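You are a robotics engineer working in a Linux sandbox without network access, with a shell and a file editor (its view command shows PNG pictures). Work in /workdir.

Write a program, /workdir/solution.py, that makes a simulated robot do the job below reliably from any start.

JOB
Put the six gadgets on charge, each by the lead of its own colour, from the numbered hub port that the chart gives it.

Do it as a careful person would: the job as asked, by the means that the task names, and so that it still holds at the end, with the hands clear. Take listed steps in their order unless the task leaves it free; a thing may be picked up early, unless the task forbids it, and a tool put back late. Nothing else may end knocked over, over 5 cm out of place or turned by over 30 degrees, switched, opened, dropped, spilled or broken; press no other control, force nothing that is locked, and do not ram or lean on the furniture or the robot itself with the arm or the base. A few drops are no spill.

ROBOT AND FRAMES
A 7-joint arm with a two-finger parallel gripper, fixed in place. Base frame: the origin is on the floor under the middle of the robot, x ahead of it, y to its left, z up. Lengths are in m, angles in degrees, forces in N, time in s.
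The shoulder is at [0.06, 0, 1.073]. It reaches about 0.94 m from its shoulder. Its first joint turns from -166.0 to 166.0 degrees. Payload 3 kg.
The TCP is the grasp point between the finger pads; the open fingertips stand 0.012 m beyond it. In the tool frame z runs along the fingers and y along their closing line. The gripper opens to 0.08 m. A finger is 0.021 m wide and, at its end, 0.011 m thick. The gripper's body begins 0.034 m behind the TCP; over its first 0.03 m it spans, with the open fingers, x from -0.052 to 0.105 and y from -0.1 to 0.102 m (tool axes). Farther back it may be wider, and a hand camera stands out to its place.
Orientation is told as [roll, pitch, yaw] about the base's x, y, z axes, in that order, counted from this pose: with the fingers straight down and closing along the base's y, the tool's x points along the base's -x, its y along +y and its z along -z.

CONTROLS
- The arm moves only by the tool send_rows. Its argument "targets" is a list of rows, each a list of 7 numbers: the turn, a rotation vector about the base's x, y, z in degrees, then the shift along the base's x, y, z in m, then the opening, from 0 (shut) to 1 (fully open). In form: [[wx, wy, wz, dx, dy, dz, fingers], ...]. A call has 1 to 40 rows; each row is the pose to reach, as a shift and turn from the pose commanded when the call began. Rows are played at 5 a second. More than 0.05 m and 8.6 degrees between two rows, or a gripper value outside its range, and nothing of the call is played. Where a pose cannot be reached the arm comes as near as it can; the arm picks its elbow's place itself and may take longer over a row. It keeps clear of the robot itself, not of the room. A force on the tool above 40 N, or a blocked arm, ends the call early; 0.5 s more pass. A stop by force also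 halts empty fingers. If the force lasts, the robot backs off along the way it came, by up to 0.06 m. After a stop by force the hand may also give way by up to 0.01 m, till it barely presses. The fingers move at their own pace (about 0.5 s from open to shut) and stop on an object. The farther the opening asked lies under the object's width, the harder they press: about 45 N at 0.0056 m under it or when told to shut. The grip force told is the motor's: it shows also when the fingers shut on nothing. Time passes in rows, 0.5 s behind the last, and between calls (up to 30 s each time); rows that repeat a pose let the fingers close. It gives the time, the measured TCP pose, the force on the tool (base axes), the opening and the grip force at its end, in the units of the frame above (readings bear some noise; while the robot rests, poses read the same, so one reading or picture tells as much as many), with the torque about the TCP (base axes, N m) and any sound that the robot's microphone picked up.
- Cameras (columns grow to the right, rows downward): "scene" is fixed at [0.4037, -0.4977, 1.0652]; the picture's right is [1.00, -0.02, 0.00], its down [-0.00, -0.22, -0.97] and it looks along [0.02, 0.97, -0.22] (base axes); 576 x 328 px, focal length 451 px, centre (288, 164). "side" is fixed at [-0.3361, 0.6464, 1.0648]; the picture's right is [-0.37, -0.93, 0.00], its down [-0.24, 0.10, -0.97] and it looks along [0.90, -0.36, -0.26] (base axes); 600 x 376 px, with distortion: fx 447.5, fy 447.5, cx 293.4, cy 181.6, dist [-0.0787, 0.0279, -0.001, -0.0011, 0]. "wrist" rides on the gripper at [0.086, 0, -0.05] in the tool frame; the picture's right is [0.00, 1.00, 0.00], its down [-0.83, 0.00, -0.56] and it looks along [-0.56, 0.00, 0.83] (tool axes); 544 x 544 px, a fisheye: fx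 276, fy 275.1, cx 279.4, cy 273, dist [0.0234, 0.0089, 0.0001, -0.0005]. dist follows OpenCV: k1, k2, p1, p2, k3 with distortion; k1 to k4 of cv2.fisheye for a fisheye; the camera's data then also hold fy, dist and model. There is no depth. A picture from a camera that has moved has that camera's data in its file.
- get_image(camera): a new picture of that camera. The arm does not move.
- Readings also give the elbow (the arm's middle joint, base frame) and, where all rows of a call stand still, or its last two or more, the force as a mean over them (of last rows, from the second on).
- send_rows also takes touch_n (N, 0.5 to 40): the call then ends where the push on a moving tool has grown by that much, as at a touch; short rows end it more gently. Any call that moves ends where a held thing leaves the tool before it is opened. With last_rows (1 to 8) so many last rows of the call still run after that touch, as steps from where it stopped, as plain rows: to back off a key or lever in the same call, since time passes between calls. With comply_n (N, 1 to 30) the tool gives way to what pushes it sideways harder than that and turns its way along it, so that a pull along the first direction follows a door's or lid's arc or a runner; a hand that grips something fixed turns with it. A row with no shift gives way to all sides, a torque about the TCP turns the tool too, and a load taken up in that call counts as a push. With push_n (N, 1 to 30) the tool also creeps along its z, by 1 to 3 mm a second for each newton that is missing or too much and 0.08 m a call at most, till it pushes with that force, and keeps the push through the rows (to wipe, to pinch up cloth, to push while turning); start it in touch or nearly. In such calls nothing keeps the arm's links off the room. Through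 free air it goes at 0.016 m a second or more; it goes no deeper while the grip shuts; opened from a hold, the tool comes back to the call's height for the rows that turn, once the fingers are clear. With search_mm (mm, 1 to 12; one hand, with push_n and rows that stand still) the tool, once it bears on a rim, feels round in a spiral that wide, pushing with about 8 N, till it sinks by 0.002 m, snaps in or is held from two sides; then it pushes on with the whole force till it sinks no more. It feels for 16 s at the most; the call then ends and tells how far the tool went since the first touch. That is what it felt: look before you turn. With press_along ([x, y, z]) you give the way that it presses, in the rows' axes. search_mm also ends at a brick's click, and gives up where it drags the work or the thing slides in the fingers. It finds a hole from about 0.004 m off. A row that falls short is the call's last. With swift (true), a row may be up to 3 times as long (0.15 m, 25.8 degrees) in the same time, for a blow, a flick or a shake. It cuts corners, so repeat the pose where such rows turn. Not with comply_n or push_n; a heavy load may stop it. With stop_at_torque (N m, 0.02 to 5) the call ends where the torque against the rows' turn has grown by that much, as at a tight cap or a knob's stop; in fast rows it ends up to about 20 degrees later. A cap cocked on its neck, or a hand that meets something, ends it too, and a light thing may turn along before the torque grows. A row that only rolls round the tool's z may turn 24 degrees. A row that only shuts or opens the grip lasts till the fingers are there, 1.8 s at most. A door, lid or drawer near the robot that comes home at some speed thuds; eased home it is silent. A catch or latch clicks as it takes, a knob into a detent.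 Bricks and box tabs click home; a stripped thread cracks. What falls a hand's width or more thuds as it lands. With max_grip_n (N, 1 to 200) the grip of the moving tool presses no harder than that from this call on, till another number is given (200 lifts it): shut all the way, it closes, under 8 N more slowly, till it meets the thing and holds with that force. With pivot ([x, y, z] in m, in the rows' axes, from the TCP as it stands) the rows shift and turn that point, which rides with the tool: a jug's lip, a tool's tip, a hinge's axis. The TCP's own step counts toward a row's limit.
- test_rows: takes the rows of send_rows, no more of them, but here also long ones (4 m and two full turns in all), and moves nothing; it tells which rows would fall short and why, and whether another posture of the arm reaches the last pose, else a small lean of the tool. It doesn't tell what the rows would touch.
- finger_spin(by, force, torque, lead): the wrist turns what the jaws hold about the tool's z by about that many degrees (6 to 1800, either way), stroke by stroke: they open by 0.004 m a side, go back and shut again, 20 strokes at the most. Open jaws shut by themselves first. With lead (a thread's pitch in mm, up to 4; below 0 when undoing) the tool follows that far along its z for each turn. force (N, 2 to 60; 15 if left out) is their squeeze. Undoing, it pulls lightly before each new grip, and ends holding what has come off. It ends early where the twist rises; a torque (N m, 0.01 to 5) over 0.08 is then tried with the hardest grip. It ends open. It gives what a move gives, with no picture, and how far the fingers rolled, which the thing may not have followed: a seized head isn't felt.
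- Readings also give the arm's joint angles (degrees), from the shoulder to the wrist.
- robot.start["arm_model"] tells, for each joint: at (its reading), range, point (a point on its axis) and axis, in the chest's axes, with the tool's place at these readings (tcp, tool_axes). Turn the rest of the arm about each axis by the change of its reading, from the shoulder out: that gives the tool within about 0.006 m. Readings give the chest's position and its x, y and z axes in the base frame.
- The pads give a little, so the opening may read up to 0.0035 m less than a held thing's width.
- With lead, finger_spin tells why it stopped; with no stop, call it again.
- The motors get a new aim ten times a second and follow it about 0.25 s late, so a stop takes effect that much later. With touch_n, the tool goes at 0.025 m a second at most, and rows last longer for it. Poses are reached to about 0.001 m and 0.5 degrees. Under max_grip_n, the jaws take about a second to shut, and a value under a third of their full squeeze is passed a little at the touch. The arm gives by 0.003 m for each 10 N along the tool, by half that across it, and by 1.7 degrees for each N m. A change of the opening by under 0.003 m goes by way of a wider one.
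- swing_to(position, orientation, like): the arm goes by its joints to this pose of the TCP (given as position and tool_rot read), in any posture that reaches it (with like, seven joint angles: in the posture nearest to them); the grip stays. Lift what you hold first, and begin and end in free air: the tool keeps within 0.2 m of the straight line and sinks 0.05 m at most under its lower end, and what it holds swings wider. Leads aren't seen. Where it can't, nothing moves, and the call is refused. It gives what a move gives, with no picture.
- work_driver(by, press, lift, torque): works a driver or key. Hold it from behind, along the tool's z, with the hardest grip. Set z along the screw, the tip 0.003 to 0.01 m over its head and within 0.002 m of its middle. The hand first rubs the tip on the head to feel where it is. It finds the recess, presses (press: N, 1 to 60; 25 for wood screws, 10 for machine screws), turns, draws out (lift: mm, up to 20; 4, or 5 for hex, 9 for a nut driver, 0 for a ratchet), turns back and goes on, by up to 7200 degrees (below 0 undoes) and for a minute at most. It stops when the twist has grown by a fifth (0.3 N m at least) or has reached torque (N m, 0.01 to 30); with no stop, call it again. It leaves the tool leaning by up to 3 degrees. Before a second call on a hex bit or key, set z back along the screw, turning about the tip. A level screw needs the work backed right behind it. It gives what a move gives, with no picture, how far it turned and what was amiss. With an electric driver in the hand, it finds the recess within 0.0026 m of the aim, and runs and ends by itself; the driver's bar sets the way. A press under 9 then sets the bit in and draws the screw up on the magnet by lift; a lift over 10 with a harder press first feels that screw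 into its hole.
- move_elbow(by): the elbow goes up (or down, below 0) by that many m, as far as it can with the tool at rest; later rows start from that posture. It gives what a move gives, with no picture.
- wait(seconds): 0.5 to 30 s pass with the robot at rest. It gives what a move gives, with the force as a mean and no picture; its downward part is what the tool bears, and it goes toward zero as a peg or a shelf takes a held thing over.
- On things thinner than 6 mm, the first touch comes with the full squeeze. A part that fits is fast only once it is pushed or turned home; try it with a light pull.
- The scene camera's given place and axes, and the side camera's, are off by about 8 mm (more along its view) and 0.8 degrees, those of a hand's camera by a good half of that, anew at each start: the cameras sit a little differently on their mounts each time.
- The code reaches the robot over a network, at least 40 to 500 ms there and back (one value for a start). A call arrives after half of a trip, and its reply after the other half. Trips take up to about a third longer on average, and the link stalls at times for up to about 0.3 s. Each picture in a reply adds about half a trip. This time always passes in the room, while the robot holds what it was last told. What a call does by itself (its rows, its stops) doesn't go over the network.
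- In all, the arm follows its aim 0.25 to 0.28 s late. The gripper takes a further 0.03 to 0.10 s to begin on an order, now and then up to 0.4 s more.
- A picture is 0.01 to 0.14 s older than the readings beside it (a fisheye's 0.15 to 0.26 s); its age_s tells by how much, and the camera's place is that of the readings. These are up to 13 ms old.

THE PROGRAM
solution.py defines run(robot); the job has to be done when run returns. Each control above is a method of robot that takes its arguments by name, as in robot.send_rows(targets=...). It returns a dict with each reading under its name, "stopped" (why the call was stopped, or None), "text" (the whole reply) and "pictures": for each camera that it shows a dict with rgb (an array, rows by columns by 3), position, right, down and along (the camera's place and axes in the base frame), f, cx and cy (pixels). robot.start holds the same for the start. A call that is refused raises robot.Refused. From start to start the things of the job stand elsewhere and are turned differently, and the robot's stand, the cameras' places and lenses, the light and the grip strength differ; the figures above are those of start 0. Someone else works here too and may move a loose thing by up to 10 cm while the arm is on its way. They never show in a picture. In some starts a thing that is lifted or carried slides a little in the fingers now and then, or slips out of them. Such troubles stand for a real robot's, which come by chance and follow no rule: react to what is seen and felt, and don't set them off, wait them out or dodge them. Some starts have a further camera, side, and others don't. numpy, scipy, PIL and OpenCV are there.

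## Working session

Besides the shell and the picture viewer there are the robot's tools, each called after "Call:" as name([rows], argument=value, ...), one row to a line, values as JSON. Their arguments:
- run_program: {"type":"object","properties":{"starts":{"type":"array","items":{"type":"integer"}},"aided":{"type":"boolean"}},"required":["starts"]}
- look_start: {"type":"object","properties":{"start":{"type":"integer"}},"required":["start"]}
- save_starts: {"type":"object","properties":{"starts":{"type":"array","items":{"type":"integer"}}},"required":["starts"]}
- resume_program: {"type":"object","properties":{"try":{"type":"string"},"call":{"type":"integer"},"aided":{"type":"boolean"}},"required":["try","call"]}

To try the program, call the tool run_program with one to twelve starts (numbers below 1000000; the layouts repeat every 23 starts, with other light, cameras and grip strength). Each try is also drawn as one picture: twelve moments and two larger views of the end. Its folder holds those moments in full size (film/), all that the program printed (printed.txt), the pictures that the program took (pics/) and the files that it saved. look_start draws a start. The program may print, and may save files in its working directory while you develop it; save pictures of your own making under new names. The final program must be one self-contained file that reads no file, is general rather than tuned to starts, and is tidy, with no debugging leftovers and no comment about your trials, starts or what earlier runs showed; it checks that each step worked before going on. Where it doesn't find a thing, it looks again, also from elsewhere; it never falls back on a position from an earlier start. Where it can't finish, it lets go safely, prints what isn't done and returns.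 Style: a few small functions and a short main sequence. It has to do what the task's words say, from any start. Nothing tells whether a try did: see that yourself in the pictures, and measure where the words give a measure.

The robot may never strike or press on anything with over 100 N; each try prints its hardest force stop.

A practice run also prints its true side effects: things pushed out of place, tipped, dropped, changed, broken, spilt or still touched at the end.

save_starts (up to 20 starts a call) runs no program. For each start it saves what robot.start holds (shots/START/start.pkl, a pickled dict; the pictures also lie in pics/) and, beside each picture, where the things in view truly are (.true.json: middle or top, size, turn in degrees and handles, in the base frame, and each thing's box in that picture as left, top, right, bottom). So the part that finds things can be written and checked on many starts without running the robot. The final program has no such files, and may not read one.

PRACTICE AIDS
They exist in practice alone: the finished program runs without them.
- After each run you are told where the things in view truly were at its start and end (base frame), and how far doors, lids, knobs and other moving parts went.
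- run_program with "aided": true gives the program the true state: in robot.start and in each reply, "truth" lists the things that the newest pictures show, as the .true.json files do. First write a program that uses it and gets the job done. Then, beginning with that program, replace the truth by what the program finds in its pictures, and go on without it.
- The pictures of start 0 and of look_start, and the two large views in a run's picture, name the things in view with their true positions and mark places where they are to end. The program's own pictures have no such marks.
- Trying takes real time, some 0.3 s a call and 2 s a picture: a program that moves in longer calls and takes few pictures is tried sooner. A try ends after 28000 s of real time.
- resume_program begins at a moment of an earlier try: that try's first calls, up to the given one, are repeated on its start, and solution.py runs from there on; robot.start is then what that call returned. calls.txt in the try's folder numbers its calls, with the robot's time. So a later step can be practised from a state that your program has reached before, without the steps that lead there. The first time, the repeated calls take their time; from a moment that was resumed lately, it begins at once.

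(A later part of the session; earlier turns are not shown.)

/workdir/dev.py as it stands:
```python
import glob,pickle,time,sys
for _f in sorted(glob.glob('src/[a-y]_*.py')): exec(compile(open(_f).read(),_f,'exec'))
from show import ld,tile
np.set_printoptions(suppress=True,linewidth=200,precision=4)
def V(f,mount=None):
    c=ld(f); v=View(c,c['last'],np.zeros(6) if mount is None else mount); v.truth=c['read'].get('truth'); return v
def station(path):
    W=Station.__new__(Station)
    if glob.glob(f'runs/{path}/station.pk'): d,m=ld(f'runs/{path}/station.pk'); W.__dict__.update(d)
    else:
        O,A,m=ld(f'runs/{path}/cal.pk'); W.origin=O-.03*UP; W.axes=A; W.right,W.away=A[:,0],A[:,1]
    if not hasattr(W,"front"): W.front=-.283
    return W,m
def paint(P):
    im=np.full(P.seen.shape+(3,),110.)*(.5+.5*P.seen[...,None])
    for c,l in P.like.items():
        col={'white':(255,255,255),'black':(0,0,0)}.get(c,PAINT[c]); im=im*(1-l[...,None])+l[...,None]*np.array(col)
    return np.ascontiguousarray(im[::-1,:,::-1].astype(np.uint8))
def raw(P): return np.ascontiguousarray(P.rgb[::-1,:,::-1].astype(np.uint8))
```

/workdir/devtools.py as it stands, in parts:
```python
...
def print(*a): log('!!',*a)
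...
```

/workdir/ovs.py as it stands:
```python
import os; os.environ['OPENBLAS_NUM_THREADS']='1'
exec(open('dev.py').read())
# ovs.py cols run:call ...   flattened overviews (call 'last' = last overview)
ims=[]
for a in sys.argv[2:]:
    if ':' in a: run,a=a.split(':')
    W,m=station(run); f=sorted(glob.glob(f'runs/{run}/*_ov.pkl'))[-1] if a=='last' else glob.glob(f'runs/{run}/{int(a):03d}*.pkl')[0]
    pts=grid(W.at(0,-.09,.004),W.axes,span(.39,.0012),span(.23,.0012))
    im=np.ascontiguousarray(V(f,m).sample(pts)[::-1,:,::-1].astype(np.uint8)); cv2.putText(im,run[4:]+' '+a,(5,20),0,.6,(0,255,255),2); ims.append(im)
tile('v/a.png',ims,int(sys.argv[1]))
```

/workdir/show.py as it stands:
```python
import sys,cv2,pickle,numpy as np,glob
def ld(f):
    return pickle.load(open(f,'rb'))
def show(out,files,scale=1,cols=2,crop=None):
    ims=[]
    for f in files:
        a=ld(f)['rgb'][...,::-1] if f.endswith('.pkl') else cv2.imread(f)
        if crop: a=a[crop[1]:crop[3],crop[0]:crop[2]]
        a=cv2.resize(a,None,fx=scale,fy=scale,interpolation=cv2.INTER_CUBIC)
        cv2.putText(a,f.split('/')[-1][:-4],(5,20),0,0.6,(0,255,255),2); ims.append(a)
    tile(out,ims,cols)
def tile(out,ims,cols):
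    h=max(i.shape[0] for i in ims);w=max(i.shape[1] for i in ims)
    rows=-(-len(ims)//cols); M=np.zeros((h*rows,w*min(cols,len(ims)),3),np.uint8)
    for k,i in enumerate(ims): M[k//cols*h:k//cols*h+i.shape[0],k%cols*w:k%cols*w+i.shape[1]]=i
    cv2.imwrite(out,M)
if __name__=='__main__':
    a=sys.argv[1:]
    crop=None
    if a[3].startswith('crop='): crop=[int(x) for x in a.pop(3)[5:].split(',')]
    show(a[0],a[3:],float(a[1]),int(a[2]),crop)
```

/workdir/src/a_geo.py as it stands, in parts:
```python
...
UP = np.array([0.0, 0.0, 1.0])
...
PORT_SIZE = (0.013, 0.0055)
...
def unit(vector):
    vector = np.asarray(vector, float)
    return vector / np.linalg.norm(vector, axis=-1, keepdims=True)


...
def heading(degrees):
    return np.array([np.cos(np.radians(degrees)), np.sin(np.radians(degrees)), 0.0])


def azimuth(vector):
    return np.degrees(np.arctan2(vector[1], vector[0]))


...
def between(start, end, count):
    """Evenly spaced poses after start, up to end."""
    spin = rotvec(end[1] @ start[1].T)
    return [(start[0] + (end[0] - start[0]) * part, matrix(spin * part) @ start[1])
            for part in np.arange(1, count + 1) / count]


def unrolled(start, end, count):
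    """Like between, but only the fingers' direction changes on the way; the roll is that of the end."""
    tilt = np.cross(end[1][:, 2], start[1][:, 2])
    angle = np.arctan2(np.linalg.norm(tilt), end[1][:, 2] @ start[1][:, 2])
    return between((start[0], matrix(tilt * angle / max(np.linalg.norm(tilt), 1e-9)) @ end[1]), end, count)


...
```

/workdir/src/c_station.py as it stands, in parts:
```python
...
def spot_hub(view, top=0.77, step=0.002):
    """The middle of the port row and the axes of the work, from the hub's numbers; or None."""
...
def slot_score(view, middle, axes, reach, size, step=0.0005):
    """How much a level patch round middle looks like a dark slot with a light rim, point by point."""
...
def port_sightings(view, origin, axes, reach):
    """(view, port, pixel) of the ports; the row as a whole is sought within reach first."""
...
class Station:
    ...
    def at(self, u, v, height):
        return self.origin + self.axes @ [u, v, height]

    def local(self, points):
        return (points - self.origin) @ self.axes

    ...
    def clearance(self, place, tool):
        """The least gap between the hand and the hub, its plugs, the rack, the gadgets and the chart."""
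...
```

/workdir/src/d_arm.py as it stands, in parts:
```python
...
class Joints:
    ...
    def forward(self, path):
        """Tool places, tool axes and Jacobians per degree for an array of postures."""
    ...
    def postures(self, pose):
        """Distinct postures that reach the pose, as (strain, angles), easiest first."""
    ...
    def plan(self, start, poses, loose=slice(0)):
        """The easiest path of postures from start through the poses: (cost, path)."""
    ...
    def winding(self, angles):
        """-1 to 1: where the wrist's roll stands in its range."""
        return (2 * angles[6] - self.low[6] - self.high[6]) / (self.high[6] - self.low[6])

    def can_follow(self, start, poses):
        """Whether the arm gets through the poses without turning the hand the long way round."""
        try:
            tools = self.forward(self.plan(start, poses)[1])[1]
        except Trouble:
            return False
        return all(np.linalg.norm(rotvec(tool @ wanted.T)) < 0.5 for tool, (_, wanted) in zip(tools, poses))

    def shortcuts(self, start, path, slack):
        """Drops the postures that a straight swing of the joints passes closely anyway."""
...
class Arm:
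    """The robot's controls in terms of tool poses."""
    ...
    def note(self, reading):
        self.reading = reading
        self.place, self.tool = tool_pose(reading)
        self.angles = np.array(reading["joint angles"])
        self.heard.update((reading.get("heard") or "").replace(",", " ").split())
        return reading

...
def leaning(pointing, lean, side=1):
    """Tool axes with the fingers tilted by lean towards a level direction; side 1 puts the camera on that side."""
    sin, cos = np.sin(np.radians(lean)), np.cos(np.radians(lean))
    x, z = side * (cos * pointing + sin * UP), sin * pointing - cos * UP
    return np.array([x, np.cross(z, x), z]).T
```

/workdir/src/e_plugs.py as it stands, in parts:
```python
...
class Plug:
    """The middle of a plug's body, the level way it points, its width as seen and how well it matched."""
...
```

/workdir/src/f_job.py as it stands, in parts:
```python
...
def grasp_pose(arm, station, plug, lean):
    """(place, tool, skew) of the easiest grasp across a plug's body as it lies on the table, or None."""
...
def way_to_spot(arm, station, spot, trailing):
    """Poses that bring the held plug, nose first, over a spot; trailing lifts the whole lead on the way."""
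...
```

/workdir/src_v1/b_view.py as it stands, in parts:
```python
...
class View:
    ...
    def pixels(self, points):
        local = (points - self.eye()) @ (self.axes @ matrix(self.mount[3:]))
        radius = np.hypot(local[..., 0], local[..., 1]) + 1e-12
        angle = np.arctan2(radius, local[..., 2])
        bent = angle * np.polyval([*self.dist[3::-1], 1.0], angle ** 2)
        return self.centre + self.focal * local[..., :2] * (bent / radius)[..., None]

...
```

Call:
run_program(starts=[45,27,30,32,34,35,37,38,40,41], aided=true)

```text
start 45: the program ran to its end; ended at 126 s after 81 calls; force stops 0; side effects: none; picture: runs/022_start45/film.png
truly, at the start (base frame, m): charging lead middle [0.481, -0.226, 0.742]; hub plug middle [0.586, -0.199, 0.744], turned -89.0 degrees; gadget plug middle [0.585, -0.251, 0.744], turned -89.0 degrees; charging lead middle [0.506, 0.161, 0.742]; hub plug middle [0.608, 0.125, 0.744], turned -123.0 degrees; gadget plug middle [0.579, 0.082, 0.744], turned -123.0 degrees; charging lead middle [0.44, -0.387, 0.742]; hub plug middle [0.531, -0.327, 0.744], turned -71.0 degrees; gadget plug middle [0.547, -0.377, 0.744], turned -71.0 degrees; charging lead middle [0.412, -0.105, 0.742]; hub plug middle [0.479, -0.02, 0.744], turned -52.0 degrees; gadget plug middle [0.51, -0.061, 0.744], turned -52.0 degrees; charging lead middle [0.474, -0.091, 0.746]; hub plug middle [0.58, -0.079, 0.744], turned -98.0 degrees; gadget plug middle [0.572, -0.131, 0.744], turned -98.0 degrees; charging lead middle [0.496, -0.36, 0.747]
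truly, at the end (base frame, m): charging lead middle [0.481, -0.226, 0.742]; hub plug middle [0.586, -0.199, 0.744], turned -89.0 degrees; gadget plug middle [0.585, -0.251, 0.744], turned -89.0 degrees; charging lead middle [0.506, 0.161, 0.742]; hub plug middle [0.608, 0.125, 0.744], turned -123.0 degrees; gadget plug middle [0.579, 0.082, 0.744], turned -123.0 degrees; charging lead middle [0.44, -0.387, 0.742]; hub plug middle [0.531, -0.327, 0.744], turned -71.0 degrees; gadget plug middle [0.547, -0.377, 0.744], turned -71.0 degrees; charging lead middle [0.412, -0.105, 0.742]; hub plug middle [0.479, -0.02, 0.744], turned -52.0 degrees; gadget plug middle [0.51, -0.061, 0.744], turned -52.0 degrees; charging lead middle [0.474, -0.091, 0.746]; hub plug middle [0.58, -0.079, 0.744], turned -98.0 degrees; gadget plug middle [0.572, -0.131, 0.744], turned -98.0 degrees; charging lead middle [0.496, -0.36, 0.747]

start 27: the program ran to its end; ended at 830 s after 491 calls; force stops 0; side effects: none; picture: runs/022_start27/film.png
truly, at the start (base frame, m): charging lead middle [0.512, 0.264, 0.742]; hub plug middle [0.545, 0.367, 0.744], turned -32.0 degrees; gadget plug middle [0.589, 0.339, 0.744], turned -32.0 degrees; charging lead middle [0.301, 0.388, 0.742]; hub plug middle [0.393, 0.445, 0.744], turned -72.0 degrees; gadget plug middle [0.408, 0.396, 0.744], turned -72.0 degrees; charging lead middle [0.663, 0.097, 0.743]; hub plug middle [0.732, 0.182, 0.744], turned -51.0 degrees; gadget plug middle [0.76, 0.139, 0.744], turned -54.0 degrees; charging lead middle [0.373, 0.404, 0.746]; hub plug middle [0.417, 0.502, 0.744], turned -41.0 degrees; gadget plug middle [0.456, 0.467, 0.744], turned -41.0 degrees; charging lead middle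 [0.409, 0.351, 0.742]; hub plug middle [0.484, 0.43, 0.744], turned -58.0 degrees; gadget plug middle [0.511, 0.385, 0.744], turned -58.0 degrees; charging lead middle [0.636, 0.131, 0.743]
truly, at the end (base frame, m): charging lead middle [0.509, 0.566, 0.882]; hub plug middle [0.53, 0.495, 0.778], turned 134.0 degrees; gadget plug middle [0.455, 0.663, 0.856], turned -45.0 degrees; charging lead middle [0.501, 0.619, 0.87]; hub plug middle [0.488, 0.538, 0.778], turned 135.0 degrees; gadget plug middle [0.529, 0.589, 0.901], turned 135.0 degrees; charging lead middle [0.659, 0.459, 0.863]; hub plug middle [0.615, 0.41, 0.778], turned 136.0 degrees; gadget plug middle [0.603, 0.514, 0.837], turned -45.0 degrees; charging lead middle [0.607, 0.49, 0.865]; hub plug middle [0.573, 0.453, 0.778], turned 136.0 degrees; gadget plug middle [0.677, 0.441, 0.856], turned 135.0 degrees; charging lead middle [0.713, 0.328, 0.82]; hub plug middle [0.7, 0.325, 0.778], turned 136.0 degrees; gadget plug middle [0.752, 0.365, 0.851], turned 135.0 degrees; charging lead middle [0.722, 0.303, 0.885]

start 30: the program ran to its end; ended at 890 s after 510 calls; force stops 0; side effects: none; picture: runs/022_start30/film.png
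truly, at the start (base frame, m): charging lead middle [0.43, 0.279, 0.742]; hub plug middle [0.493, 0.368, 0.744], turned -50.0 degrees; gadget plug middle [0.526, 0.328, 0.744], turned -50.0 degrees; charging lead middle [0.183, 0.521, 0.743]; hub plug middle [0.283, 0.577, 0.744], turned -75.0 degrees; gadget plug middle [0.29, 0.496, 0.744], turned -87.0 degrees; charging lead middle [0.528, 0.131, 0.742]; hub plug middle [0.551, 0.237, 0.744], turned -26.0 degrees; gadget plug middle [0.597, 0.213, 0.744], turned -26.0 degrees; charging lead middle [0.28, 0.508, 0.742]; hub plug middle [0.362, 0.576, 0.744], turned -71.0 degrees; gadget plug middle [0.387, 0.531, 0.744], turned -63.0 degrees; charging lead middle [0.376, 0.368, 0.742]; hub plug middle [0.432, 0.461, 0.744], turned -45.0 degrees; gadget plug middle [0.468, 0.424, 0.744], turned -45.0 degrees; charging lead middle [0.609, 0.183, 0.743]
truly, at the end (base frame, m): charging lead middle [0.469, 0.596, 0.89]; hub plug middle [0.495, 0.53, 0.778], turned 134.0 degrees; gadget plug middle [0.419, 0.698, 0.856], turned -45.0 degrees; charging lead middle [0.479, 0.655, 0.875]; hub plug middle [0.452, 0.572, 0.778], turned 135.0 degrees; gadget plug middle [0.493, 0.624, 0.901], turned 135.0 degrees; charging lead middle [0.616, 0.518, 0.868]; hub plug middle [0.58, 0.446, 0.778], turned 134.0 degrees; gadget plug middle [0.567, 0.549, 0.836], turned -46.0 degrees; charging lead middle [0.576, 0.531, 0.868]; hub plug middle [0.537, 0.488, 0.778], turned 135.0 degrees; gadget plug middle [0.641, 0.476, 0.856], turned 135.0 degrees; charging lead middle [0.69, 0.433, 0.85]; hub plug middle [0.665, 0.361, 0.778], turned 136.0 degrees; gadget plug middle [0.716, 0.401, 0.851], turned 135.0 degrees; charging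 lead middle [0.689, 0.334, 0.881]

start 32: the program ran to its end; ended at 877 s after 488 calls; force stops 0; side effects: none; picture: runs/022_start32/film.png
truly, at the start (base frame, m): charging lead middle [0.499, 0.236, 0.742]; hub plug middle [0.554, 0.33, 0.744], turned -44.0 degrees; gadget plug middle [0.59, 0.293, 0.744], turned -44.0 degrees; charging lead middle [0.25, 0.509, 0.742]; hub plug middle [0.321, 0.595, 0.744], turned -48.0 degrees; gadget plug middle [0.346, 0.55, 0.744], turned -49.0 degrees; charging lead middle [0.653, 0.13, 0.742]; hub plug middle [0.727, 0.209, 0.744], turned -57.0 degrees; gadget plug middle [0.755, 0.165, 0.744], turned -57.0 degrees; charging lead middle [0.301, 0.435, 0.742]; hub plug middle [0.38, 0.508, 0.744], turned -59.0 degrees; gadget plug middle [0.405, 0.463, 0.744], turned -62.0 degrees; charging lead middle [0.418, 0.326, 0.742]; hub plug middle [0.457, 0.427, 0.744], turned -35.0 degrees; gadget plug middle [0.499, 0.397, 0.744], turned -35.0 degrees; charging lead middle [0.551, 0.117, 0.742]
truly, at the end (base frame, m): charging lead middle [0.492, 0.609, 0.855]; hub plug middle [0.53, 0.495, 0.777], turned 136.0 degrees; gadget plug middle [0.454, 0.663, 0.856], turned 135.0 degrees; charging lead middle [0.501, 0.619, 0.865]; hub plug middle [0.488, 0.537, 0.777], turned 136.0 degrees; gadget plug middle [0.528, 0.589, 0.901], turned 136.0 degrees; charging lead middle [0.646, 0.434, 0.851]; hub plug middle [0.615, 0.41, 0.778], turned 135.0 degrees; gadget plug middle [0.603, 0.514, 0.836], turned -46.0 degrees; charging lead middle [0.612, 0.496, 0.867]; hub plug middle [0.573, 0.452, 0.777], turned 135.0 degrees; gadget plug middle [0.677, 0.44, 0.856], turned 135.0 degrees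; charging lead middle [0.721, 0.38, 0.88]; hub plug middle [0.7, 0.325, 0.778], turned 135.0 degrees; gadget plug middle [0.751, 0.365, 0.851], turned -43.0 degrees; charging lead middle [0.749, 0.333, 0.878]

start 34: the program ran to its end; ended at 772 s after 451 calls; force stops 0; side effects: none; picture: runs/022_start34/film.png
truly, at the start (base frame, m): charging lead middle [0.57, 0.268, 0.742]; hub plug middle [0.627, 0.36, 0.744], turned -46.0 degrees; gadget plug middle [0.663, 0.323, 0.744], turned -46.0 degrees; charging lead middle [0.369, 0.531, 0.742]; hub plug middle [0.404, 0.631, 0.744], turned -40.0 degrees; gadget plug middle [0.45, 0.605, 0.744], turned -34.0 degrees; charging lead middle [0.748, 0.032, 0.742]; hub plug middle [0.739, 0.14, 0.744], turned -9.0 degrees; gadget plug middle [0.79, 0.131, 0.744], turned -9.0 degrees; charging lead middle [0.372, 0.481, 0.744]; hub plug middle [0.465, 0.533, 0.744], turned -72.0 degrees; gadget plug middle [0.475, 0.5, 0.744], turned -69.0 degrees; charging lead middle [0.443, 0.327, 0.742]; hub plug middle [0.521, 0.402, 0.744], turned -60.0 degrees; gadget plug middle [0.546, 0.356, 0.744], turned -60.0 degrees; charging lead middle [0.635, 0.129, 0.742]
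truly, at the end (base frame, m): charging lead middle [0.591, 0.571, 0.886]; hub plug middle [0.601, 0.495, 0.778], turned 134.0 degrees; gadget plug middle [0.525, 0.663, 0.856], turned -45.0 degrees; charging lead middle [0.567, 0.615, 0.869]; hub plug middle [0.559, 0.537, 0.778], turned 135.0 degrees; gadget plug middle [0.599, 0.588, 0.901], turned 135.0 degrees; charging lead middle [0.729, 0.464, 0.85]; hub plug middle [0.686, 0.41, 0.778], turned 135.0 degrees; gadget plug middle [0.673, 0.515, 0.836], turned 134.0 degrees; charging lead middle [0.657, 0.449, 0.846]; hub plug middle [0.644, 0.452, 0.778], turned 136.0 degrees; gadget plug middle [0.749, 0.44, 0.856], turned 136.0 degrees; charging lead middle [0.778, 0.327, 0.824]; hub plug middle [0.771, 0.325, 0.778], turned 136.0 degrees; gadget plug middle [0.823, 0.366, 0.851], turned 136.0 degrees; charging lead middle [0.802, 0.312, 0.885]

start 35: the program ran to its end; ended at 1446 s after 872 calls; force stops 0; side effects: none; picture: runs/022_start35/film.png
truly, at the start (base frame, m): charging lead middle [0.487, 0.211, 0.742]; hub plug middle [0.551, 0.299, 0.744], turned -50.0 degrees; gadget plug middle [0.584, 0.259, 0.744], turned -50.0 degrees; charging lead middle [0.321, 0.358, 0.742]; hub plug middle [0.321, 0.467, 0.744], turned -14.0 degrees; gadget plug middle [0.372, 0.453, 0.744], turned -14.0 degrees; charging lead middle [0.678, 0.01, 0.742]; hub plug middle [0.681, 0.118, 0.744], turned -16.0 degrees; gadget plug middle [0.73, 0.104, 0.744], turned -15.0 degrees; charging lead middle [0.406, 0.346, 0.742]; hub plug middle [0.45, 0.452, 0.744], turned -32.0 degrees; gadget plug middle [0.487, 0.406, 0.744], turned -33.0 degrees; charging lead middle [0.442,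 0.27, 0.742]; hub plug middle [0.496, 0.359, 0.744], turned -43.0 degrees; gadget plug middle [0.533, 0.332, 0.744], turned -49.0 degrees; charging lead middle [0.639, 0.137, 0.742]
truly, at the end (base frame, m): charging lead middle [0.535, 0.52, 0.887]; hub plug middle [0.565, 0.459, 0.778], turned 135.0 degrees; gadget plug middle [0.489, 0.628, 0.856], turned -46.0 degrees; charging lead middle [0.507, 0.57, 0.873]; hub plug middle [0.523, 0.503, 0.779], turned 135.0 degrees; gadget plug middle [0.564, 0.553, 0.901], turned -47.0 degrees; charging lead middle [0.654, 0.399, 0.837]; hub plug middle [0.651, 0.374, 0.778], turned 135.0 degrees; gadget plug middle [0.638, 0.48, 0.836], turned -46.0 degrees; charging lead middle [0.667, 0.392, 0.832]; hub plug middle [0.608, 0.417, 0.778], turned 134.0 degrees; gadget plug middle [0.712, 0.405, 0.856], turned 134.0 degrees; charging lead middle [0.804, 0.33, 0.863]; hub plug middle [0.735, 0.29, 0.778], turned 135.0 degrees; gadget plug middle [0.786, 0.331, 0.851], turned -45.0 degrees; charging lead middle [0.791, 0.307, 0.881]

start 37: the program ran to its end; ended at 1190 s after 569 calls; force stops 0; side effects: none; picture: runs/022_start37/film.png
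truly, at the start (base frame, m): charging lead middle [0.506, 0.199, 0.742]; hub plug middle [0.551, 0.297, 0.744], turned -39.0 degrees; gadget plug middle [0.592, 0.264, 0.744], turned -39.0 degrees; charging lead middle [0.27, 0.422, 0.743]; hub plug middle [0.337, 0.514, 0.744], turned -44.0 degrees; gadget plug middle [0.351, 0.476, 0.744], turned -36.0 degrees; charging lead middle [0.576, -0.032, 0.741]; hub plug middle [0.616, 0.068, 0.744], turned -36.0 degrees; gadget plug middle [0.658, 0.037, 0.744], turned -36.0 degrees; charging lead middle [0.318, 0.383, 0.743]; hub plug middle [0.407, 0.445, 0.744], turned -68.0 degrees; gadget plug middle [0.425, 0.396, 0.744], turned -69.0 degrees; charging lead middle [0.397, 0.233, 0.742]; hub plug middle [0.433, 0.335, 0.744], turned -33.0 degrees; gadget plug middle [0.476, 0.306, 0.744], turned -33.0 degrees; charging lead middle [0.438, 0.097, 0.74]
truly, at the end (base frame, m): charging lead middle [0.504, 0.502, 0.878]; hub plug middle [0.53, 0.424, 0.778], turned 134.0 degrees; gadget plug middle [0.455, 0.593, 0.856], turned 135.0 degrees; charging lead middle [0.503, 0.548, 0.871]; hub plug middle [0.488, 0.467, 0.778], turned 135.0 degrees; gadget plug middle [0.528, 0.518, 0.901], turned 135.0 degrees; charging lead middle [0.582, 0.366, 0.812]; hub plug middle [0.615, 0.339, 0.778], turned 135.0 degrees; gadget plug middle [0.602, 0.444, 0.836], turned -47.0 degrees; charging lead middle [0.61, 0.423, 0.874]; hub plug middle [0.573, 0.382, 0.778], turned 135.0 degrees; gadget plug middle [0.677, 0.369, 0.856], turned 135.0 degrees; charging lead middle [0.724, 0.311, 0.877]; hub plug middle [0.7, 0.255, 0.778], turned 137.0 degrees; gadget plug middle [0.751, 0.295, 0.851], turned -44.0 degrees; charging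 lead middle [0.752, 0.264, 0.876]

start 38: the program ran to its end; ended at 917 s after 555 calls; force stops 0; side effects: charge white usb on the floor; charge white usb c on the floor; picture: runs/022_start38/film.png
truly, at the start (base frame, m): charging lead middle [0.447, 0.232, 0.742]; hub plug middle [0.496, 0.329, 0.744], turned -41.0 degrees; gadget plug middle [0.535, 0.295, 0.744], turned -41.0 degrees; charging lead middle [0.214, 0.378, 0.741]; hub plug middle [0.256, 0.475, 0.744], turned -38.0 degrees; gadget plug middle [0.285, 0.457, 0.744], turned -30.0 degrees; charging lead middle [0.668, 0.155, 0.742]; hub plug middle [0.744, 0.232, 0.744], turned -59.0 degrees; gadget plug middle [0.771, 0.187, 0.744], turned -59.0 degrees; charging lead middle [0.301, 0.395, 0.742]; hub plug middle [0.384, 0.464, 0.744], turned -63.0 degrees; gadget plug middle [0.406, 0.417, 0.744], turned -64.0 degrees; charging lead middle [0.388, 0.355, 0.742]; hub plug middle [0.453, 0.444, 0.744], turned -55.0 degrees; gadget plug middle [0.482, 0.401, 0.744], turned -55.0 degrees; charging lead middle [0.555, 0.197, 0.742]
truly, at the end (base frame, m): charging lead middle [0.519, 0.569, 0.882]; hub plug middle [0.53, 0.495, 0.778], turned 134.0 degrees; gadget plug middle [0.454, 0.663, 0.856], turned -45.0 degrees; charging lead middle [0.5, 0.619, 0.868]; hub plug middle [0.488, 0.538, 0.778], turned 135.0 degrees; gadget plug middle [0.528, 0.589, 0.901], turned 133.0 degrees; charging lead middle [0.648, 0.489, 0.864]; hub plug middle [0.615, 0.41, 0.778], turned 134.0 degrees; gadget plug middle [0.603, 0.514, 0.838], turned -45.0 degrees; charging lead middle [0.61, 0.492, 0.878]; hub plug middle [0.573, 0.452, 0.778], turned 135.0 degrees;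 gadget plug middle [0.677, 0.44, 0.856], turned 135.0 degrees; charging lead middle [0.546, -0.055, 0.007]; hub plug middle [0.554, -0.016, 0.008], turned -102.0 degrees; gadget plug middle [0.634, -0.027, 0.004], turned -151.0 degrees; charging lead middle [0.724, 0.298, 0.881]

start 40: the program ran to its end; ended at 913 s after 529 calls; force stops 0; side effects: none; picture: runs/022_start40/film.png
truly, at the start (base frame, m): charging lead middle [0.481, 0.173, 0.742]; hub plug middle [0.531, 0.269, 0.744], turned -41.0 degrees; gadget plug middle [0.569, 0.234, 0.744], turned -41.0 degrees; charging lead middle [0.2, 0.397, 0.742]; hub plug middle [0.294, 0.451, 0.744], turned -74.0 degrees; gadget plug middle [0.308, 0.401, 0.744], turned -74.0 degrees; charging lead middle [0.611, -0.013, 0.742]; hub plug middle [0.664, 0.084, 0.744], turned -40.0 degrees; gadget plug middle [0.697, 0.045, 0.744], turned -45.0 degrees; charging lead middle [0.379, 0.299, 0.742]; hub plug middle [0.402, 0.405, 0.744], turned -26.0 degrees; gadget plug middle [0.448, 0.382, 0.744], turned -26.0 degrees; charging lead middle [0.441, 0.235, 0.742]; hub plug middle [0.473, 0.338, 0.744], turned -31.0 degrees; gadget plug middle [0.517, 0.311, 0.744], turned -31.0 degrees; charging lead middle [0.576, 0.097, 0.742]
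truly, at the end (base frame, m): charging lead middle [0.513, 0.507, 0.88]; hub plug middle [0.53, 0.425, 0.778], turned 134.0 degrees; gadget plug middle [0.455, 0.593, 0.856], turned 135.0 degrees; charging lead middle [0.501, 0.548, 0.87]; hub plug middle [0.488, 0.467, 0.778], turned 135.0 degrees; gadget plug middle [0.529, 0.517, 0.901], turned 135.0 degrees; charging lead middle [0.59, 0.373, 0.811]; hub plug middle [0.615, 0.339, 0.778], turned 135.0 degrees; gadget plug middle [0.602, 0.443, 0.836], turned -45.0 degrees; charging lead middle [0.612, 0.378, 0.883]; hub plug middle [0.573, 0.382, 0.778], turned 135.0 degrees; gadget plug middle [0.677, 0.369, 0.856], turned -45.0 degrees; charging lead middle [0.713, 0.301, 0.884]; hub plug middle [0.7, 0.254, 0.778], turned 135.0 degrees; gadget plug middle [0.752, 0.295, 0.851], turned -45.0 degrees; charging lead middle [0.729, 0.241, 0.888]

start 41: the program ran to its end; ended at 1211 s after 588 calls; force stops 0; side effects: none; picture: runs/022_start41/film.png
truly, at the start (base frame, m): charging lead middle [0.427, 0.194, 0.742]; hub plug middle [0.504, 0.272, 0.744], turned -58.0 degrees; gadget plug middle [0.528, 0.225, 0.744], turned -59.0 degrees; charging lead middle [0.197, 0.447, 0.742]; hub plug middle [0.298, 0.487, 0.744], turned -82.0 degrees; gadget plug middle [0.304, 0.435, 0.744], turned -82.0 degrees; charging lead middle [0.583, 0.026, 0.743]; hub plug middle [0.656, 0.107, 0.744], turned -56.0 degrees; gadget plug middle [0.684, 0.063, 0.744], turned -56.0 degrees; charging lead middle [0.354, 0.247, 0.743]; hub plug middle [0.372, 0.355, 0.744], turned -22.0 degrees; gadget plug middle [0.42, 0.331, 0.744], turned -26.0 degrees; charging lead middle [0.401, 0.297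, 0.742]; hub plug middle [0.462, 0.386, 0.744], turned -48.0 degrees; gadget plug middle [0.497, 0.347, 0.744], turned -47.0 degrees; charging lead middle [0.623, 0.086, 0.742]
truly, at the end (base frame, m): charging lead middle [0.506, 0.49, 0.882]; hub plug middle [0.53, 0.424, 0.778], turned 135.0 degrees; gadget plug middle [0.454, 0.592, 0.856], turned -45.0 degrees; charging lead middle [0.501, 0.547, 0.87]; hub plug middle [0.488, 0.467, 0.777], turned 135.0 degrees; gadget plug middle [0.528, 0.517, 0.901], turned 135.0 degrees; charging lead middle [0.65, 0.389, 0.874]; hub plug middle [0.615, 0.339, 0.778], turned 135.0 degrees; gadget plug middle [0.603, 0.443, 0.836], turned -46.0 degrees; charging lead middle [0.606, 0.359, 0.896]; hub plug middle [0.573, 0.382, 0.778], turned 135.0 degrees; gadget plug middle [0.677, 0.37, 0.856], turned -44.0 degrees; charging lead middle [0.693, 0.311, 0.836]; hub plug middle [0.7, 0.254, 0.778], turned 136.0 degrees; gadget plug middle [0.751, 0.295, 0.851], turned 135.0 degrees; charging lead middle [0.74, 0.255, 0.887]
```

```bash
cd /workdir; cat runs/022_start45/log.txt; python3 lg.py 022_start38; for s in 27 30 32 34 35 37 40 41; do tail -2 runs/022_start$s/log.txt | tr '\n' ' '; echo; done
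```

```text
 19 !! Looking again: the hub's ports do not show
 39 !! Looking again: the hub's ports do not show
 59 !! Looking again: the hub's ports do not show
 81 !! Looking again: the hub's ports do not show
 81 !! Not done: no lead is plugged in, for the hub, the gadgets and the chart cannot be made out
 81 END t 125.5
##### 022_start38
26 blue hub 1 ; (-270,-213) d6 w15 s0.89 h0.8 c0.2 t90 ; L45 ^1.1 w151 ; in -0 -4 24 y0 t13 ; push 0.7 ; search -0 ; in 0 -7 24 y1 t13 ; push 0.6 ; search -0 ; in -0 -1 24 y1 t11 ; push -0.6 ; search -8.7 snap
69 blue gadget 2 ; (-197,-157) d-166 w12 s0.85 h1.5 c0.35 t90 ; down 0 2.5 ; L45 ^2.9 w118 ; in -0 -2 21 y-3 t3 ; push -0.3 ; search -7 snap
94 green hub 1 ; (245,-40) d-14 w15 s0.86 h0.0 c0.17 t90 ; L45 ^1.0 w151 ; in -0 0 23 y-1 t1 ; push -7.3 snap
128 green gadget 2 ; (77,-119) d174 w12 s0.84 h3.2 c0.26 t75 ; down 0 0.9 ; L0 ^4.4 w115 ; spot (200,-249) d-1460.00
146 green gadget 3 ; (192,-245) d-169 w12 s0.86 h0.4 c0.2 t90 ; L45 ^1.2 w119 ; in 1 -0 20 y0 t0 ; push -0.5 ; search -3.3 snap
175 yellow hub 1 ; (-181,-128) d-10 w15 s0.90 h0.0 c0.26 t90 ; L45 ^1.3 w15 ; in -1 0 25 y1 t0 ; push -9.3 snap
209 yellow gadget 2 ; (-72,-156) d-170 w12 s0.87 h2.6 c0.4 t82 ; L45 skew -12 ^1.1 w133 ; spot (-165,-249) d1520.00
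230 yellow gadget 3 ; (-166,-252) d171 w12 s0.87 h0.2 c0.13 t90 ; L45 ^1.1 w117 ; in -0 1 21 y0 t0 ; push -3.7 snap
254 white hub 1 ; (-110,-96) d-10 w13 s0.82 h2.7 c0.04 t90 ; L45 ^0.9 w147 ; in 0 -1 21 y0 t3 ; push -5.7 snap
290 white gadget 2 ; (124,-168) d-170 w10 s0.77 h3.3 c0.79 t86 ; down 0 1.4 ; L0 ^4.8 w12 ; spot (280,-249) d-1520.00 ; HEARD pop ; HEARD thud, thud ; !! white: its hub plug has come out
327 white hub 3 ; !! white: no plug of it shows within reach
339 white hub 7 ; !! white: no plug of it shows within reach
351 red hub 1 ; (2,-145) d4 w15 s0.89 h0.3 c0.2 t90 ; L45 ^1.0 w15 ; in -0 0 25 y-1 t0 ; push -10.1 snap
383 red gadget 2 ; (-16,-156) d178 w7 s0.85 h3.0 c0.01 t90 ; L0 ^3.3 w068 ; spot (40,-249) d-1520.00 ; topple -1
403 red gadget 3 ; (39,-251) d-176 w11 s0.85 h0.5 c0.12 t90 ; L45 ^1.1 w119 ; in -0 1 20 y0 t1 ; push -5.7 snap
427 black hub 1 ; (120,-91) d-6 w15 s0.82 h0.0 c0.17 ; L45 ^1.3 w15 ; in ; push -8.4 snap
460 black gadget 2 ; (148,-152) d173 w8 s0.84 h1.8 c0.0 ; L0 ^1.5 w07 ; spot (220,-249) d-1520.00 ; topple -1
480 black gadget 3 ; (217,-248) d-175 w12 s0.82 h0.0 c0.06 ; L45 ^1.3 w117 ; in ; push 0.1 snap
505 white hub 11 ; !! white: no plug of it shows within reach
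517 white hub 15 ; !! white: no plug of it shows within reach
529 white hub 19 ; !! white: no plug of it shows within reach ; !! Not done: not plugged in are the white leads hub plug, the white leads gadget plug ; END t 917.0
490 !! All six gadgets are plugged in. 490 END t 829.8 
509 !! All six gadgets are plugged in. 509 END t 889.1 
486 !! All six gadgets are plugged in. 486 END t 876.5 
450 !! All six gadgets are plugged in. 450 END t 771.5 
870 !! All six gadgets are plugged in. 870 END t 1445.3 
566 !! All six gadgets are plugged in. 566 END t 1189.0 
528 !! All six gadgets are plugged in. 528 END t 912.7 
586 !! All six gadgets are plugged in. 586 END t 1210.3 
```

```bash
cd /workdir && cat > t9.py <<'E'
import os; os.environ['OPENBLAS_NUM_THREADS']='1'
exec(open('dev.py').read())
W,m=station('021_start45')
fs=sorted(glob.glob('runs/022_start45/[0-9]*.pkl')); print([f[-7:-4] for f in fs])
for k in (1,8):
    mount=np.zeros(6); vs=[V(f,mount) for f in fs[k:k+6]]
    top,axes=spot_hub(vs[0]); print(W.local(top)*1000)
    for v in vs:
        s=port_sightings(v,top,axes,.022); print([(n,np.round(p-v.pixels(W.ports[n]),1).tolist()) for _,n,p in s])
    mount[:]=m
    for v in vs:
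        print([round(float(slot_score(v,p,W.axes,(.002,.002),PORT_SIZE)[0].max()),2) for p in W.ports])
print(m)
E
python3 t9.py; sed -n '/^254/,/^327/p' runs/022_start38/log.txt; sed -n '288,312p' runs/022_start38/calls.txt | cut -c1-200
```

```text
['004', '007', '009', '013', '015', '017', '019', '024', '027', '029', '033', '035', '037', '039', '044', '047', '049', '053', '055', '057', '059', '064', '067', '069', '071', '075', '077', '079', '081']
[ 3.6421  4.8935 29.9616]
[(1, [0.3, 3.6]), (2, [-1.6, 4.1]), (3, [-3.6, 4.4]), (4, [-5.2, 4.6])]
[(2, [-1.4, 9.4]), (3, [-4.4, 9.7])]
[(1, [-7.6, 6.2]), (2, [-8.1, 6.4]), (3, [-8.3, 6.7]), (4, [-8.5, 6.4])]
[(1, [-8.3, 6.6]), (3, [-5.7, 7.0]), (4, [-3.4, 6.9])]
[(1, [-3.1, 6.9]), (2, [-0.5, 6.4]), (3, [0.9, 5.7])]
[(0, [0.6, 6.1]), (2, [4.6, 4.3]), (3, [4.4, 3.7]), (4, [4.8, 3.0])]
[0.96, 0.97, 0.96, 0.95, 0.96, 0.96]
[0.0, 0.0, 0.94, 0.96, 0.98, 0.0]
[0.0, 0.94, 0.96, 0.97, 0.64, 0.88]
[0.97, 0.96, 0.55, 0.92, 0.96, 0.92]
[0.65, 0.97, 0.86, 0.78, 0.26, 0.96]
[0.95, 0.42, 0.8, 0.95, 0.96, 0.0]
[ 2.2427  6.3933 29.9616]
[(1, [1.2, 3.4]), (2, [-0.5, 3.9]), (3, [-2.4, 4.2]), (4, [-4.1, 4.5])]
[(2, [0.4, 9.2]), (3, [-2.9, 9.9])]
[(2, [-7.9, 6.0]), (3, [-8.0, 6.3]), (4, [-8.1, 6.3])]
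[(1, [-8.4, 6.5]), (2, [-8.5, 6.5]), (3, [-6.4, 6.7]), (4, [-4.7, 7.0])]
[(1, [-4.6, 7.0]), (2, [-2.1, 6.8]), (3, [0.5, 6.1])]
[(4, [-7.0, -11.8])]
[0.94, 0.97, 0.96, 0.97, 0.96, 0.95]
[0.97, 0.0, 0.96, 0.95, 0.96, 0.0]
[0.0, 0.0, 0.97, 0.96, 0.91, 0.56]
[0.97, 0.97, 0.76, 0.66, 0.96, 0.95]
[0.36, 0.96, 0.98, 0.98, -0.06, 0.92]
[0.93, 0.95, 0.0, 0.94, 0.97, 0.0]
[ 0.0032 -0.0042  0.0122  0.0012  0.0009  0.0067]
254 == white hub 1 t 442.8
254   see ['(-111,-94) d-7 w15 s0.78', '(-62,-104) d-9 w13 s0.83']
258     pair [['(-111,-93) d-9 w14 s0.84'], ['(-108,-94) d-11 w13 s0.83']]
262     pair [['(-61,-103) d-7 w11 s0.77'], ['(-62,-103) d-9 w12 s0.85']]
262   plug (-110,-96) d-10 w13 s0.82 lift 2.7 clutter 0.04 | [ 0.  5. -2.] yaw -10 tilt 90
271     press (0.0159, 2.9) 0.9 [0.3, -0.6, 4.8] | [ 0.  5. -2.] yaw -10 tilt 90
272    took lean 45 skew 0 above 0.9 w 0.0147
282     above [-0.4  0.9  6.5]  0.0147 | [ 0. -1. 21.] yaw 0 tilt 3
283     push [-0.4  1.2 -5.7] snap 0.0147
290 == white gadget 2 t 499.9
290   see ['(126,-168) d-169 w8 s0.78']
294     pair [['(125,-167) d-169 w9 s0.79'], ['(122,-167) d-171 w11 s0.80']]
294   plug (124,-168) d-170 w10 s0.77 lift 3.3 clutter 0.79 | [-1. -3. -1.] yaw 11 tilt 86
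300     down 0 1.4
301    took lean 0 skew 0 above 4.8 w 0.012
302    spot (280,-249) d-152 w0 s0.00 
304     HEARD pop
311     HEARD thud, thud
313 !! white lead: its hub plug has come out
327 == white hub 3 t 568.6
288 498.3 s swing_to
289 499.9 s swing_to
290 500.2 s get_image
291 503.4 s swing_to
292 503.7 s get_image
293 505.8 s swing_to
294 506.2 s get_image
295 510.3 s swing_to
296 513.0 s swing_to
297 514.5 s swing_to
298 515.3 s send_rows
299 516.9 s send_rows
300 519.3 s send_rows
301 520.3 s send_rows
302 521.5 s send_rows
303 525.2 s swing_to
304 531.2 s swing_to
305 532.6 s swing_to
306 537.2 s send_rows
307 538.8 s send_rows
308 540.3 s send_rows
309 541.3 s send_rows
310 542.5 s send_rows
311 544.7 s swing_to
312 546.9 s swing_to
```

```bash
cd /workdir && python3 ovs.py 2 022_start38:254 290 327 && cp v/a.png v/b.png && ls runs/022_start38/film runs/022_start38/*.pkl | sed 's/.*\///' | tr '\n' ' ' | cut -c1-1500
```

```text
002.pkl 004.pkl 006.pkl 010.pkl 012.pkl 015.pkl 022.pkl 026_ov.pkl 028_cl.pkl 030_cl.pkl 037_pre.pkl 051_above.pkl 056_above.pkl 061_above.pkl 069_ov.pkl 071_cl.pkl 073_cl.pkl 078_pre.pkl 086_above.pkl 094_ov.pkl 096_cl.pkl 098_cl.pkl 105_pre.pkl 118_above.pkl 128_ov.pkl 130_cl.pkl 132_cl.pkl 146_ov.pkl 148_cl.pkl 150_cl.pkl 155_pre.pkl 163_above.pkl 175_ov.pkl 177_cl.pkl 179_cl.pkl 186_pre.pkl 199_above.pkl 209_ov.pkl 211_cl.pkl 213_cl.pkl 218_pre.pkl 230_ov.pkl 232_cl.pkl 234_cl.pkl 239_pre.pkl 247_above.pkl 254_ov.pkl 256_cl.pkl 258_cl.pkl 260_cl.pkl 262_cl.pkl 269_pre.pkl 282_above.pkl 290_ov.pkl 292_cl.pkl 294_cl.pkl 313_insp.pkl 315_insp.pkl 319_insp.pkl 321_insp.pkl 323_insp.pkl 327_ov.pkl 329_ov.pkl 332_ov.pkl 334_ov.pkl 339_ov.pkl 341_ov.pkl 344_ov.pkl 346_ov.pkl 351_ov.pkl 353_cl.pkl 355_cl.pkl 362_pre.pkl 375_above.pkl 383_ov.pkl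 385_cl.pkl 387_cl.pkl 403_ov.pkl 405_cl.pkl 407_cl.pkl 412_pre.pkl 420_above.pkl 427_ov.pkl 429_cl.pkl 431_cl.pkl 438_pre.pkl 450_above.pkl 460_ov.pkl 462_cl.pkl 464_cl.pkl 480_ov.pkl 482_cl.pkl 484_cl.pkl 489_pre.pkl 498_above.pkl 505_ov.pkl 507_ov.pkl 510_ov.pkl 512_ov.pkl 517_ov.pkl 519_ov.pkl 522_ov.pkl 524_ov.pkl 529_ov.pkl 531_ov.pkl 534_ov.pkl 536_ov.pkl 541_insp.pkl 543_insp.pkl 547_insp.pkl 549_insp.pkl 551_insp.pkl 554_end.pkl  film: 00_0s.png 01_37s.png 02_62s.png 03_123s.png 04_181s.png 05_226s.png 06_312s.png 07_388s.png 08_537s.png 09_739s.png 10_819s.png 11_917s.png 
```

View /workdir/v/b.png

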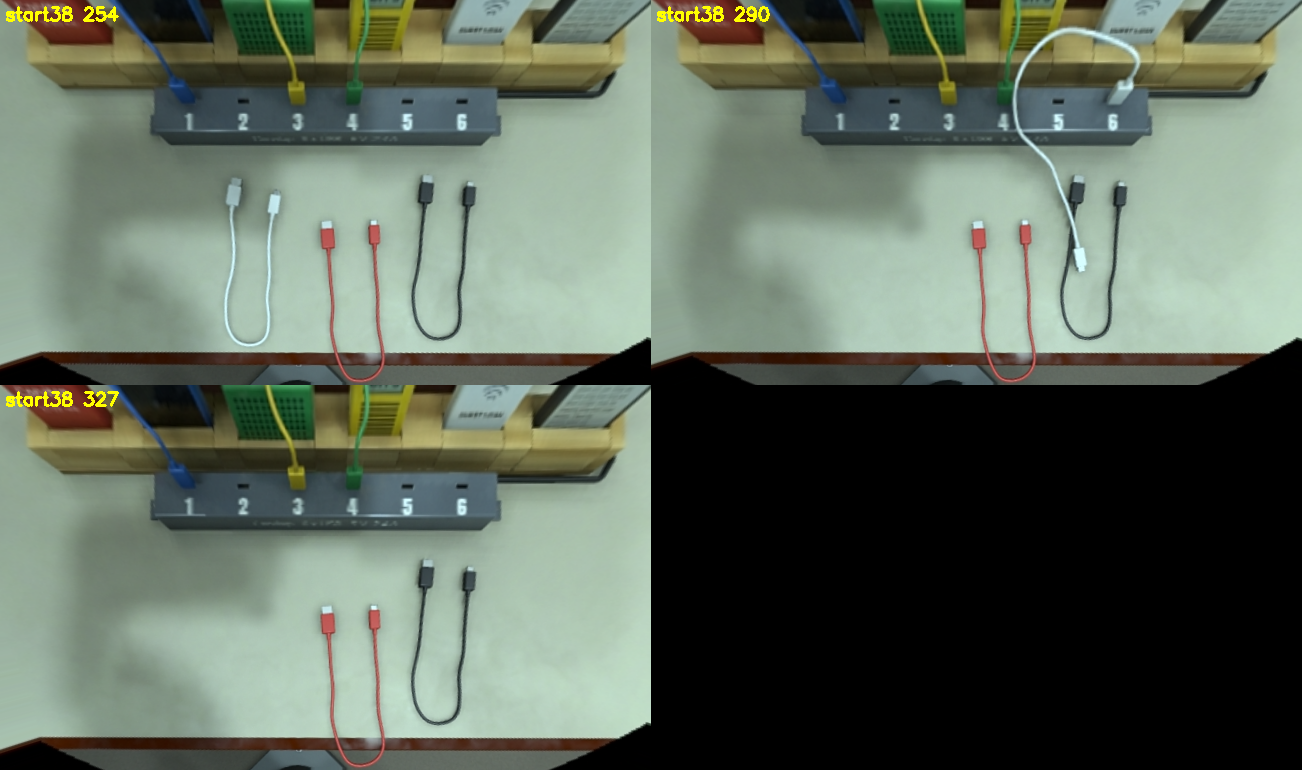

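```bash
cd /workdir && cat > t9.py <<'E'
import os; os.environ['OPENBLAS_NUM_THREADS']='1'
exec(open('dev.py').read())
W,m=station('022_start38')
class R: start=ld('shots/15/start.pkl'); Refused=Exception
arm=Arm(R); arm.note(ld('runs/022_start38/294_cl.pkl')['last'])
J=arm.joints
def dirn(d): return W.axes@heading(d+90)
plug=Plug(W.at(.124,-.168,.0073),dirn(-170),.01,1)
place,tool,skew=grasp_pose(arm,W,plug,0)
c,path=J.plan(arm.angles,unrolled((arm.place,arm.tool),(place+.123*UP,tool),6),slice(5)); print(path.round())
c,path=J.plan(path[-1],between((place+.123*UP,tool),(place+.035*UP,tool),3)); print(path.round())
arm.place,arm.tool,arm.angles=place+.035*UP,tool,path[-1]
level=unit(tool[:,0]*[1,1,0]); arm.held=(tool.T@level*np.sign(level@plug.pointing),.0095)
spot=Plug(W.at(.28,-.249,.004),dirn(-152),0,0)
way=way_to_spot(arm,W,spot,False)
print(J.can_follow(arm.angles,way))
c,path=J.plan(arm.angles,way); print(c); print(path.round()); print(W.local(J.forward(path)[0]).round(3))
a=arm.angles
for b in J.shortcuts(arm.angles,path,.025):
    p,t,_=J.forward(np.linspace(a,b,6)); print(b.round(), W.local(p).round(3).tolist(), [round(azimuth(x@arm.held[0]@W.axes)-90) for x in t]); a=b
print(J.low,J.high); print(J.postures(way[-1]))
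E
python3 t9.py; grep -h -B3 -A1 UNLIKE runs/022_start38/log.txt | head -20; grep -c UNLIKE runs/022*/log.txt; grep -c REFUSED runs/022*/log.txt
```

```text
[[  20.   27.    3.  113.   -2.   40.  -52.]
 [  12.   26.   11.  116.   -8.   39.  -79.]
 [   4.   25.   19.  118.  -13.   39. -106.]
 [  -5.   25.   28.  121.  -19.   39. -134.]
 [ -14.   25.   38.  123.  -25.   39. -161.]
 [ -25.   28.   49.  125.  -33.   40. -189.]]
[[ -23.   31.   46.  125.  -39.   38. -184.]
 [ -20.   35.   43.  124.  -43.   36. -181.]
 [ -18.   39.   40.  123.  -46.   34. -180.]]
True
127.27245876620788
[[ -14.   34.   30.  126.  -50.   27. -180.]
 [   2.   30.    9.  128.  -63.   16. -157.]
 [  21.   30.   -9.  127.   47.   20.   65.]
 [  36.   35.  -27.  122.   32.   30.   91.]]
[[ 0.162 -0.188  0.045]
 [ 0.198 -0.208  0.043]
 [ 0.243 -0.232  0.043]
 [ 0.28  -0.249  0.043]]
[   2.   30.    9.  128.  -63.   16. -157.] [[0.124, -0.168, 0.047], [0.14, -0.177, 0.038], [0.155, -0.186, 0.033], [0.171, -0.194, 0.033], [0.185, -0.201, 0.036], [0.198, -0.208, 0.043]] [-170, -172, -173, -175, -176, -177]
[ 21.  30.  -9. 127.  47.  20.  65.] [[0.198, -0.208, 0.043], [0.211, -0.21, 0.042], [0.223, -0.215, 0.041], [0.233, -0.221, 0.041], [0.239, -0.227, 0.042], [0.243, -0.232, 0.043]] [-177, -242, 53, -12, -76, -140]
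[ 36.  35. -27. 122.  32.  30.  91.] [[0.243, -0.232, 0.043], [0.249, -0.235, 0.04], [0.256, -0.238, 0.039], [0.264, -0.241, 0.039], [0.272, -0.245, 0.04], [0.28, -0.249, 0.043]] [-140, -142, -145, -147, -150, -152]
[-164.  -99. -164.    6. -164.  -33. -209.] [164.  99. 164. 174. 164. 179. 119.]
[(np.float64(0.24595817358020639), array([ 39.8936,  36.8217, -31.6353, 121.7737,  37.3509,  31.2052,  87.5689])), (np.float64(9.861766548313078), array([ -61.2321,   71.2683,   69.8392,  117.3527,  -81.6177,   63.9321, -201.6392]))]
runs/022_start27/log.txt:0
runs/022_start30/log.txt:0
runs/022_start32/log.txt:0
runs/022_start34/log.txt:0
runs/022_start35/log.txt:0
runs/022_start37/log.txt:3
runs/022_start38/log.txt:0
runs/022_start40/log.txt:3
runs/022_start41/log.txt:6
runs/022_start45/log.txt:0
runs/022_start27/log.txt:1
runs/022_start30/log.txt:1
runs/022_start32/log.txt:2
runs/022_start34/log.txt:1
runs/022_start35/log.txt:2
runs/022_start37/log.txt:3
runs/022_start38/log.txt:1
runs/022_start40/log.txt:1
runs/022_start41/log.txt:2
runs/022_start45/log.txt:0
```

View /workdir/runs/022_start38/film/08_537s.png

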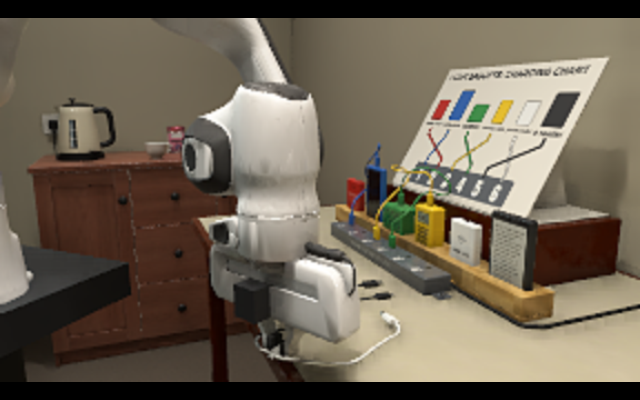

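```bash
cd /workdir && cat >> t9.py <<'E'
for side in (1,-1):
    tool=leaning(plug.pointing,0,side); print(side,W.clearance(place,tool),[(round(s,2),a.round().tolist(),round(J.winding(a),2)) for s,a in J.postures((place,tool))])
print(skew, W.local(place), azimuth(plug.pointing@W.axes))
print(ld('runs/022_start38/294_cl.pkl')['last']['joint angles'], ld('runs/022_start38/290_ov.pkl')['last']['joint angles'])
E
python3 t9.py | tail -4; grep -h -B2 -A1 'UNLIKE' runs/022_start{37,41}/log.txt | cut -c1-150 | head -40
```

```text
1 0.07472750287201045 [(np.float64(3.4), [24.0, 35.0, -0.0, 124.0, 0.0, 21.0, -31.0], np.float64(0.09))]
-1 0.03764970037418161 [(np.float64(0.29), [-14.0, 43.0, 35.0, 121.0, -48.0, 31.0, -178.0], np.float64(-0.81)), (np.float64(1.89), [87.0, 68.0, -63.0, 118.0, 80.0, 57.0, 103.0], np.float64(0.9))]
0 [ 0.124 -0.168  0.012] -80.0
[27.1, 29.0, -4.5, 109.8, 3.2, 41.3, -24.4] [52.5, 10.7, -15.3, 118.1, 3.6, 51.7, -9.8]
307     push [ 0.   0.2 -2.9]  0.0114
308     search [-0.3 -4.2 -9.6] snap 0.0114
314     UNLIKE [ 83.  -0. -46. 145.  34.  12. -79.] [ 69.  -0. -32. 145.  34.  12. -79.]
315     UNLIKE [ 80.   2. -48. 133.   6.  38. -37.] [ 61.   1. -29. 133.   5.  38. -36.]
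317 == yellow hub 1 t 685.7
--
512     above [ 0.6 -2.1  6.8]  0.0145 | [ 1.  0. 22.] yaw -1 tilt 0
513     push [  0.7  -2.2 -10. ] snap 0.0145
519     UNLIKE [ 92.  -1. -53. 146.  31.  12. -77.] [ 76.  -1. -37. 145.  32.  12. -78.]
522 == red gadget 2 t 1097.1
--
 40     REFUSED swing_to it found no way there; nothing moved [ 20. -42.  42. 161.  56.  15. -95.] [  46.  -23.   20.  157.  118.   -7. -100.]
 41     REFUSED swing_to it found no way there; nothing moved [ 33. -32.  31. 159.  88.   4. -98.] [  46.  -23.   20.  157.  118.   -7. -100.]
 44     UNLIKE [  51.   -0.    6.  139.  132.   -4. -122.] [  67.   -0.  -10.  139.  131.   -4. -121.]
 48     above [-0.2  0.8  7.4]  0.0148 | [-0. -1. 26.] yaw 0 tilt 0
--
236     push [0.4 0.4 3.1]  0.0119
237     search [-0.3 -1.8 -3.9] snap 0.0119
243     UNLIKE [ 83.   0. -46. 145.  37.  11. -80.] [ 69.   0. -32. 145.  37.  12. -80.]
244     UNLIKE [ 80.  -0. -47. 140.  14.  25. -59.] [ 64.  -0. -30. 140.  14.  25. -58.]
246 == yellow hub 1 t 499.6
--
514     push [ 0.5  0.2 -0.1]  0.015
515     search [-0.7  1.7 -9. ] snap 0.015
521     UNLIKE [ 99.  -0. -60. 145.  36.  11. -76.] [ 85.  -0. -46. 145.  36.  11. -76.]
524 == red gadget 2 t 1090.0
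--
561     above [-0.6  0.5  7.2]  0.0118 | [ 0. -1. 21.] yaw 0 tilt 0
562     push [-0.1  1.8 -5. ] snap 0.0118
575     UNLIKE [  79.   -2.  -31.  141.  -33.    8. -107.] [  67.   -2.  -19.  141.  -30.    8. -109.]
576     UNLIKE [  77.    0.  -31.  139.  -50.    1. -129.] [  65.    0.  -19.  139.  -49.    1. -130.]
586 !! All six gadgets are plugged in.
```

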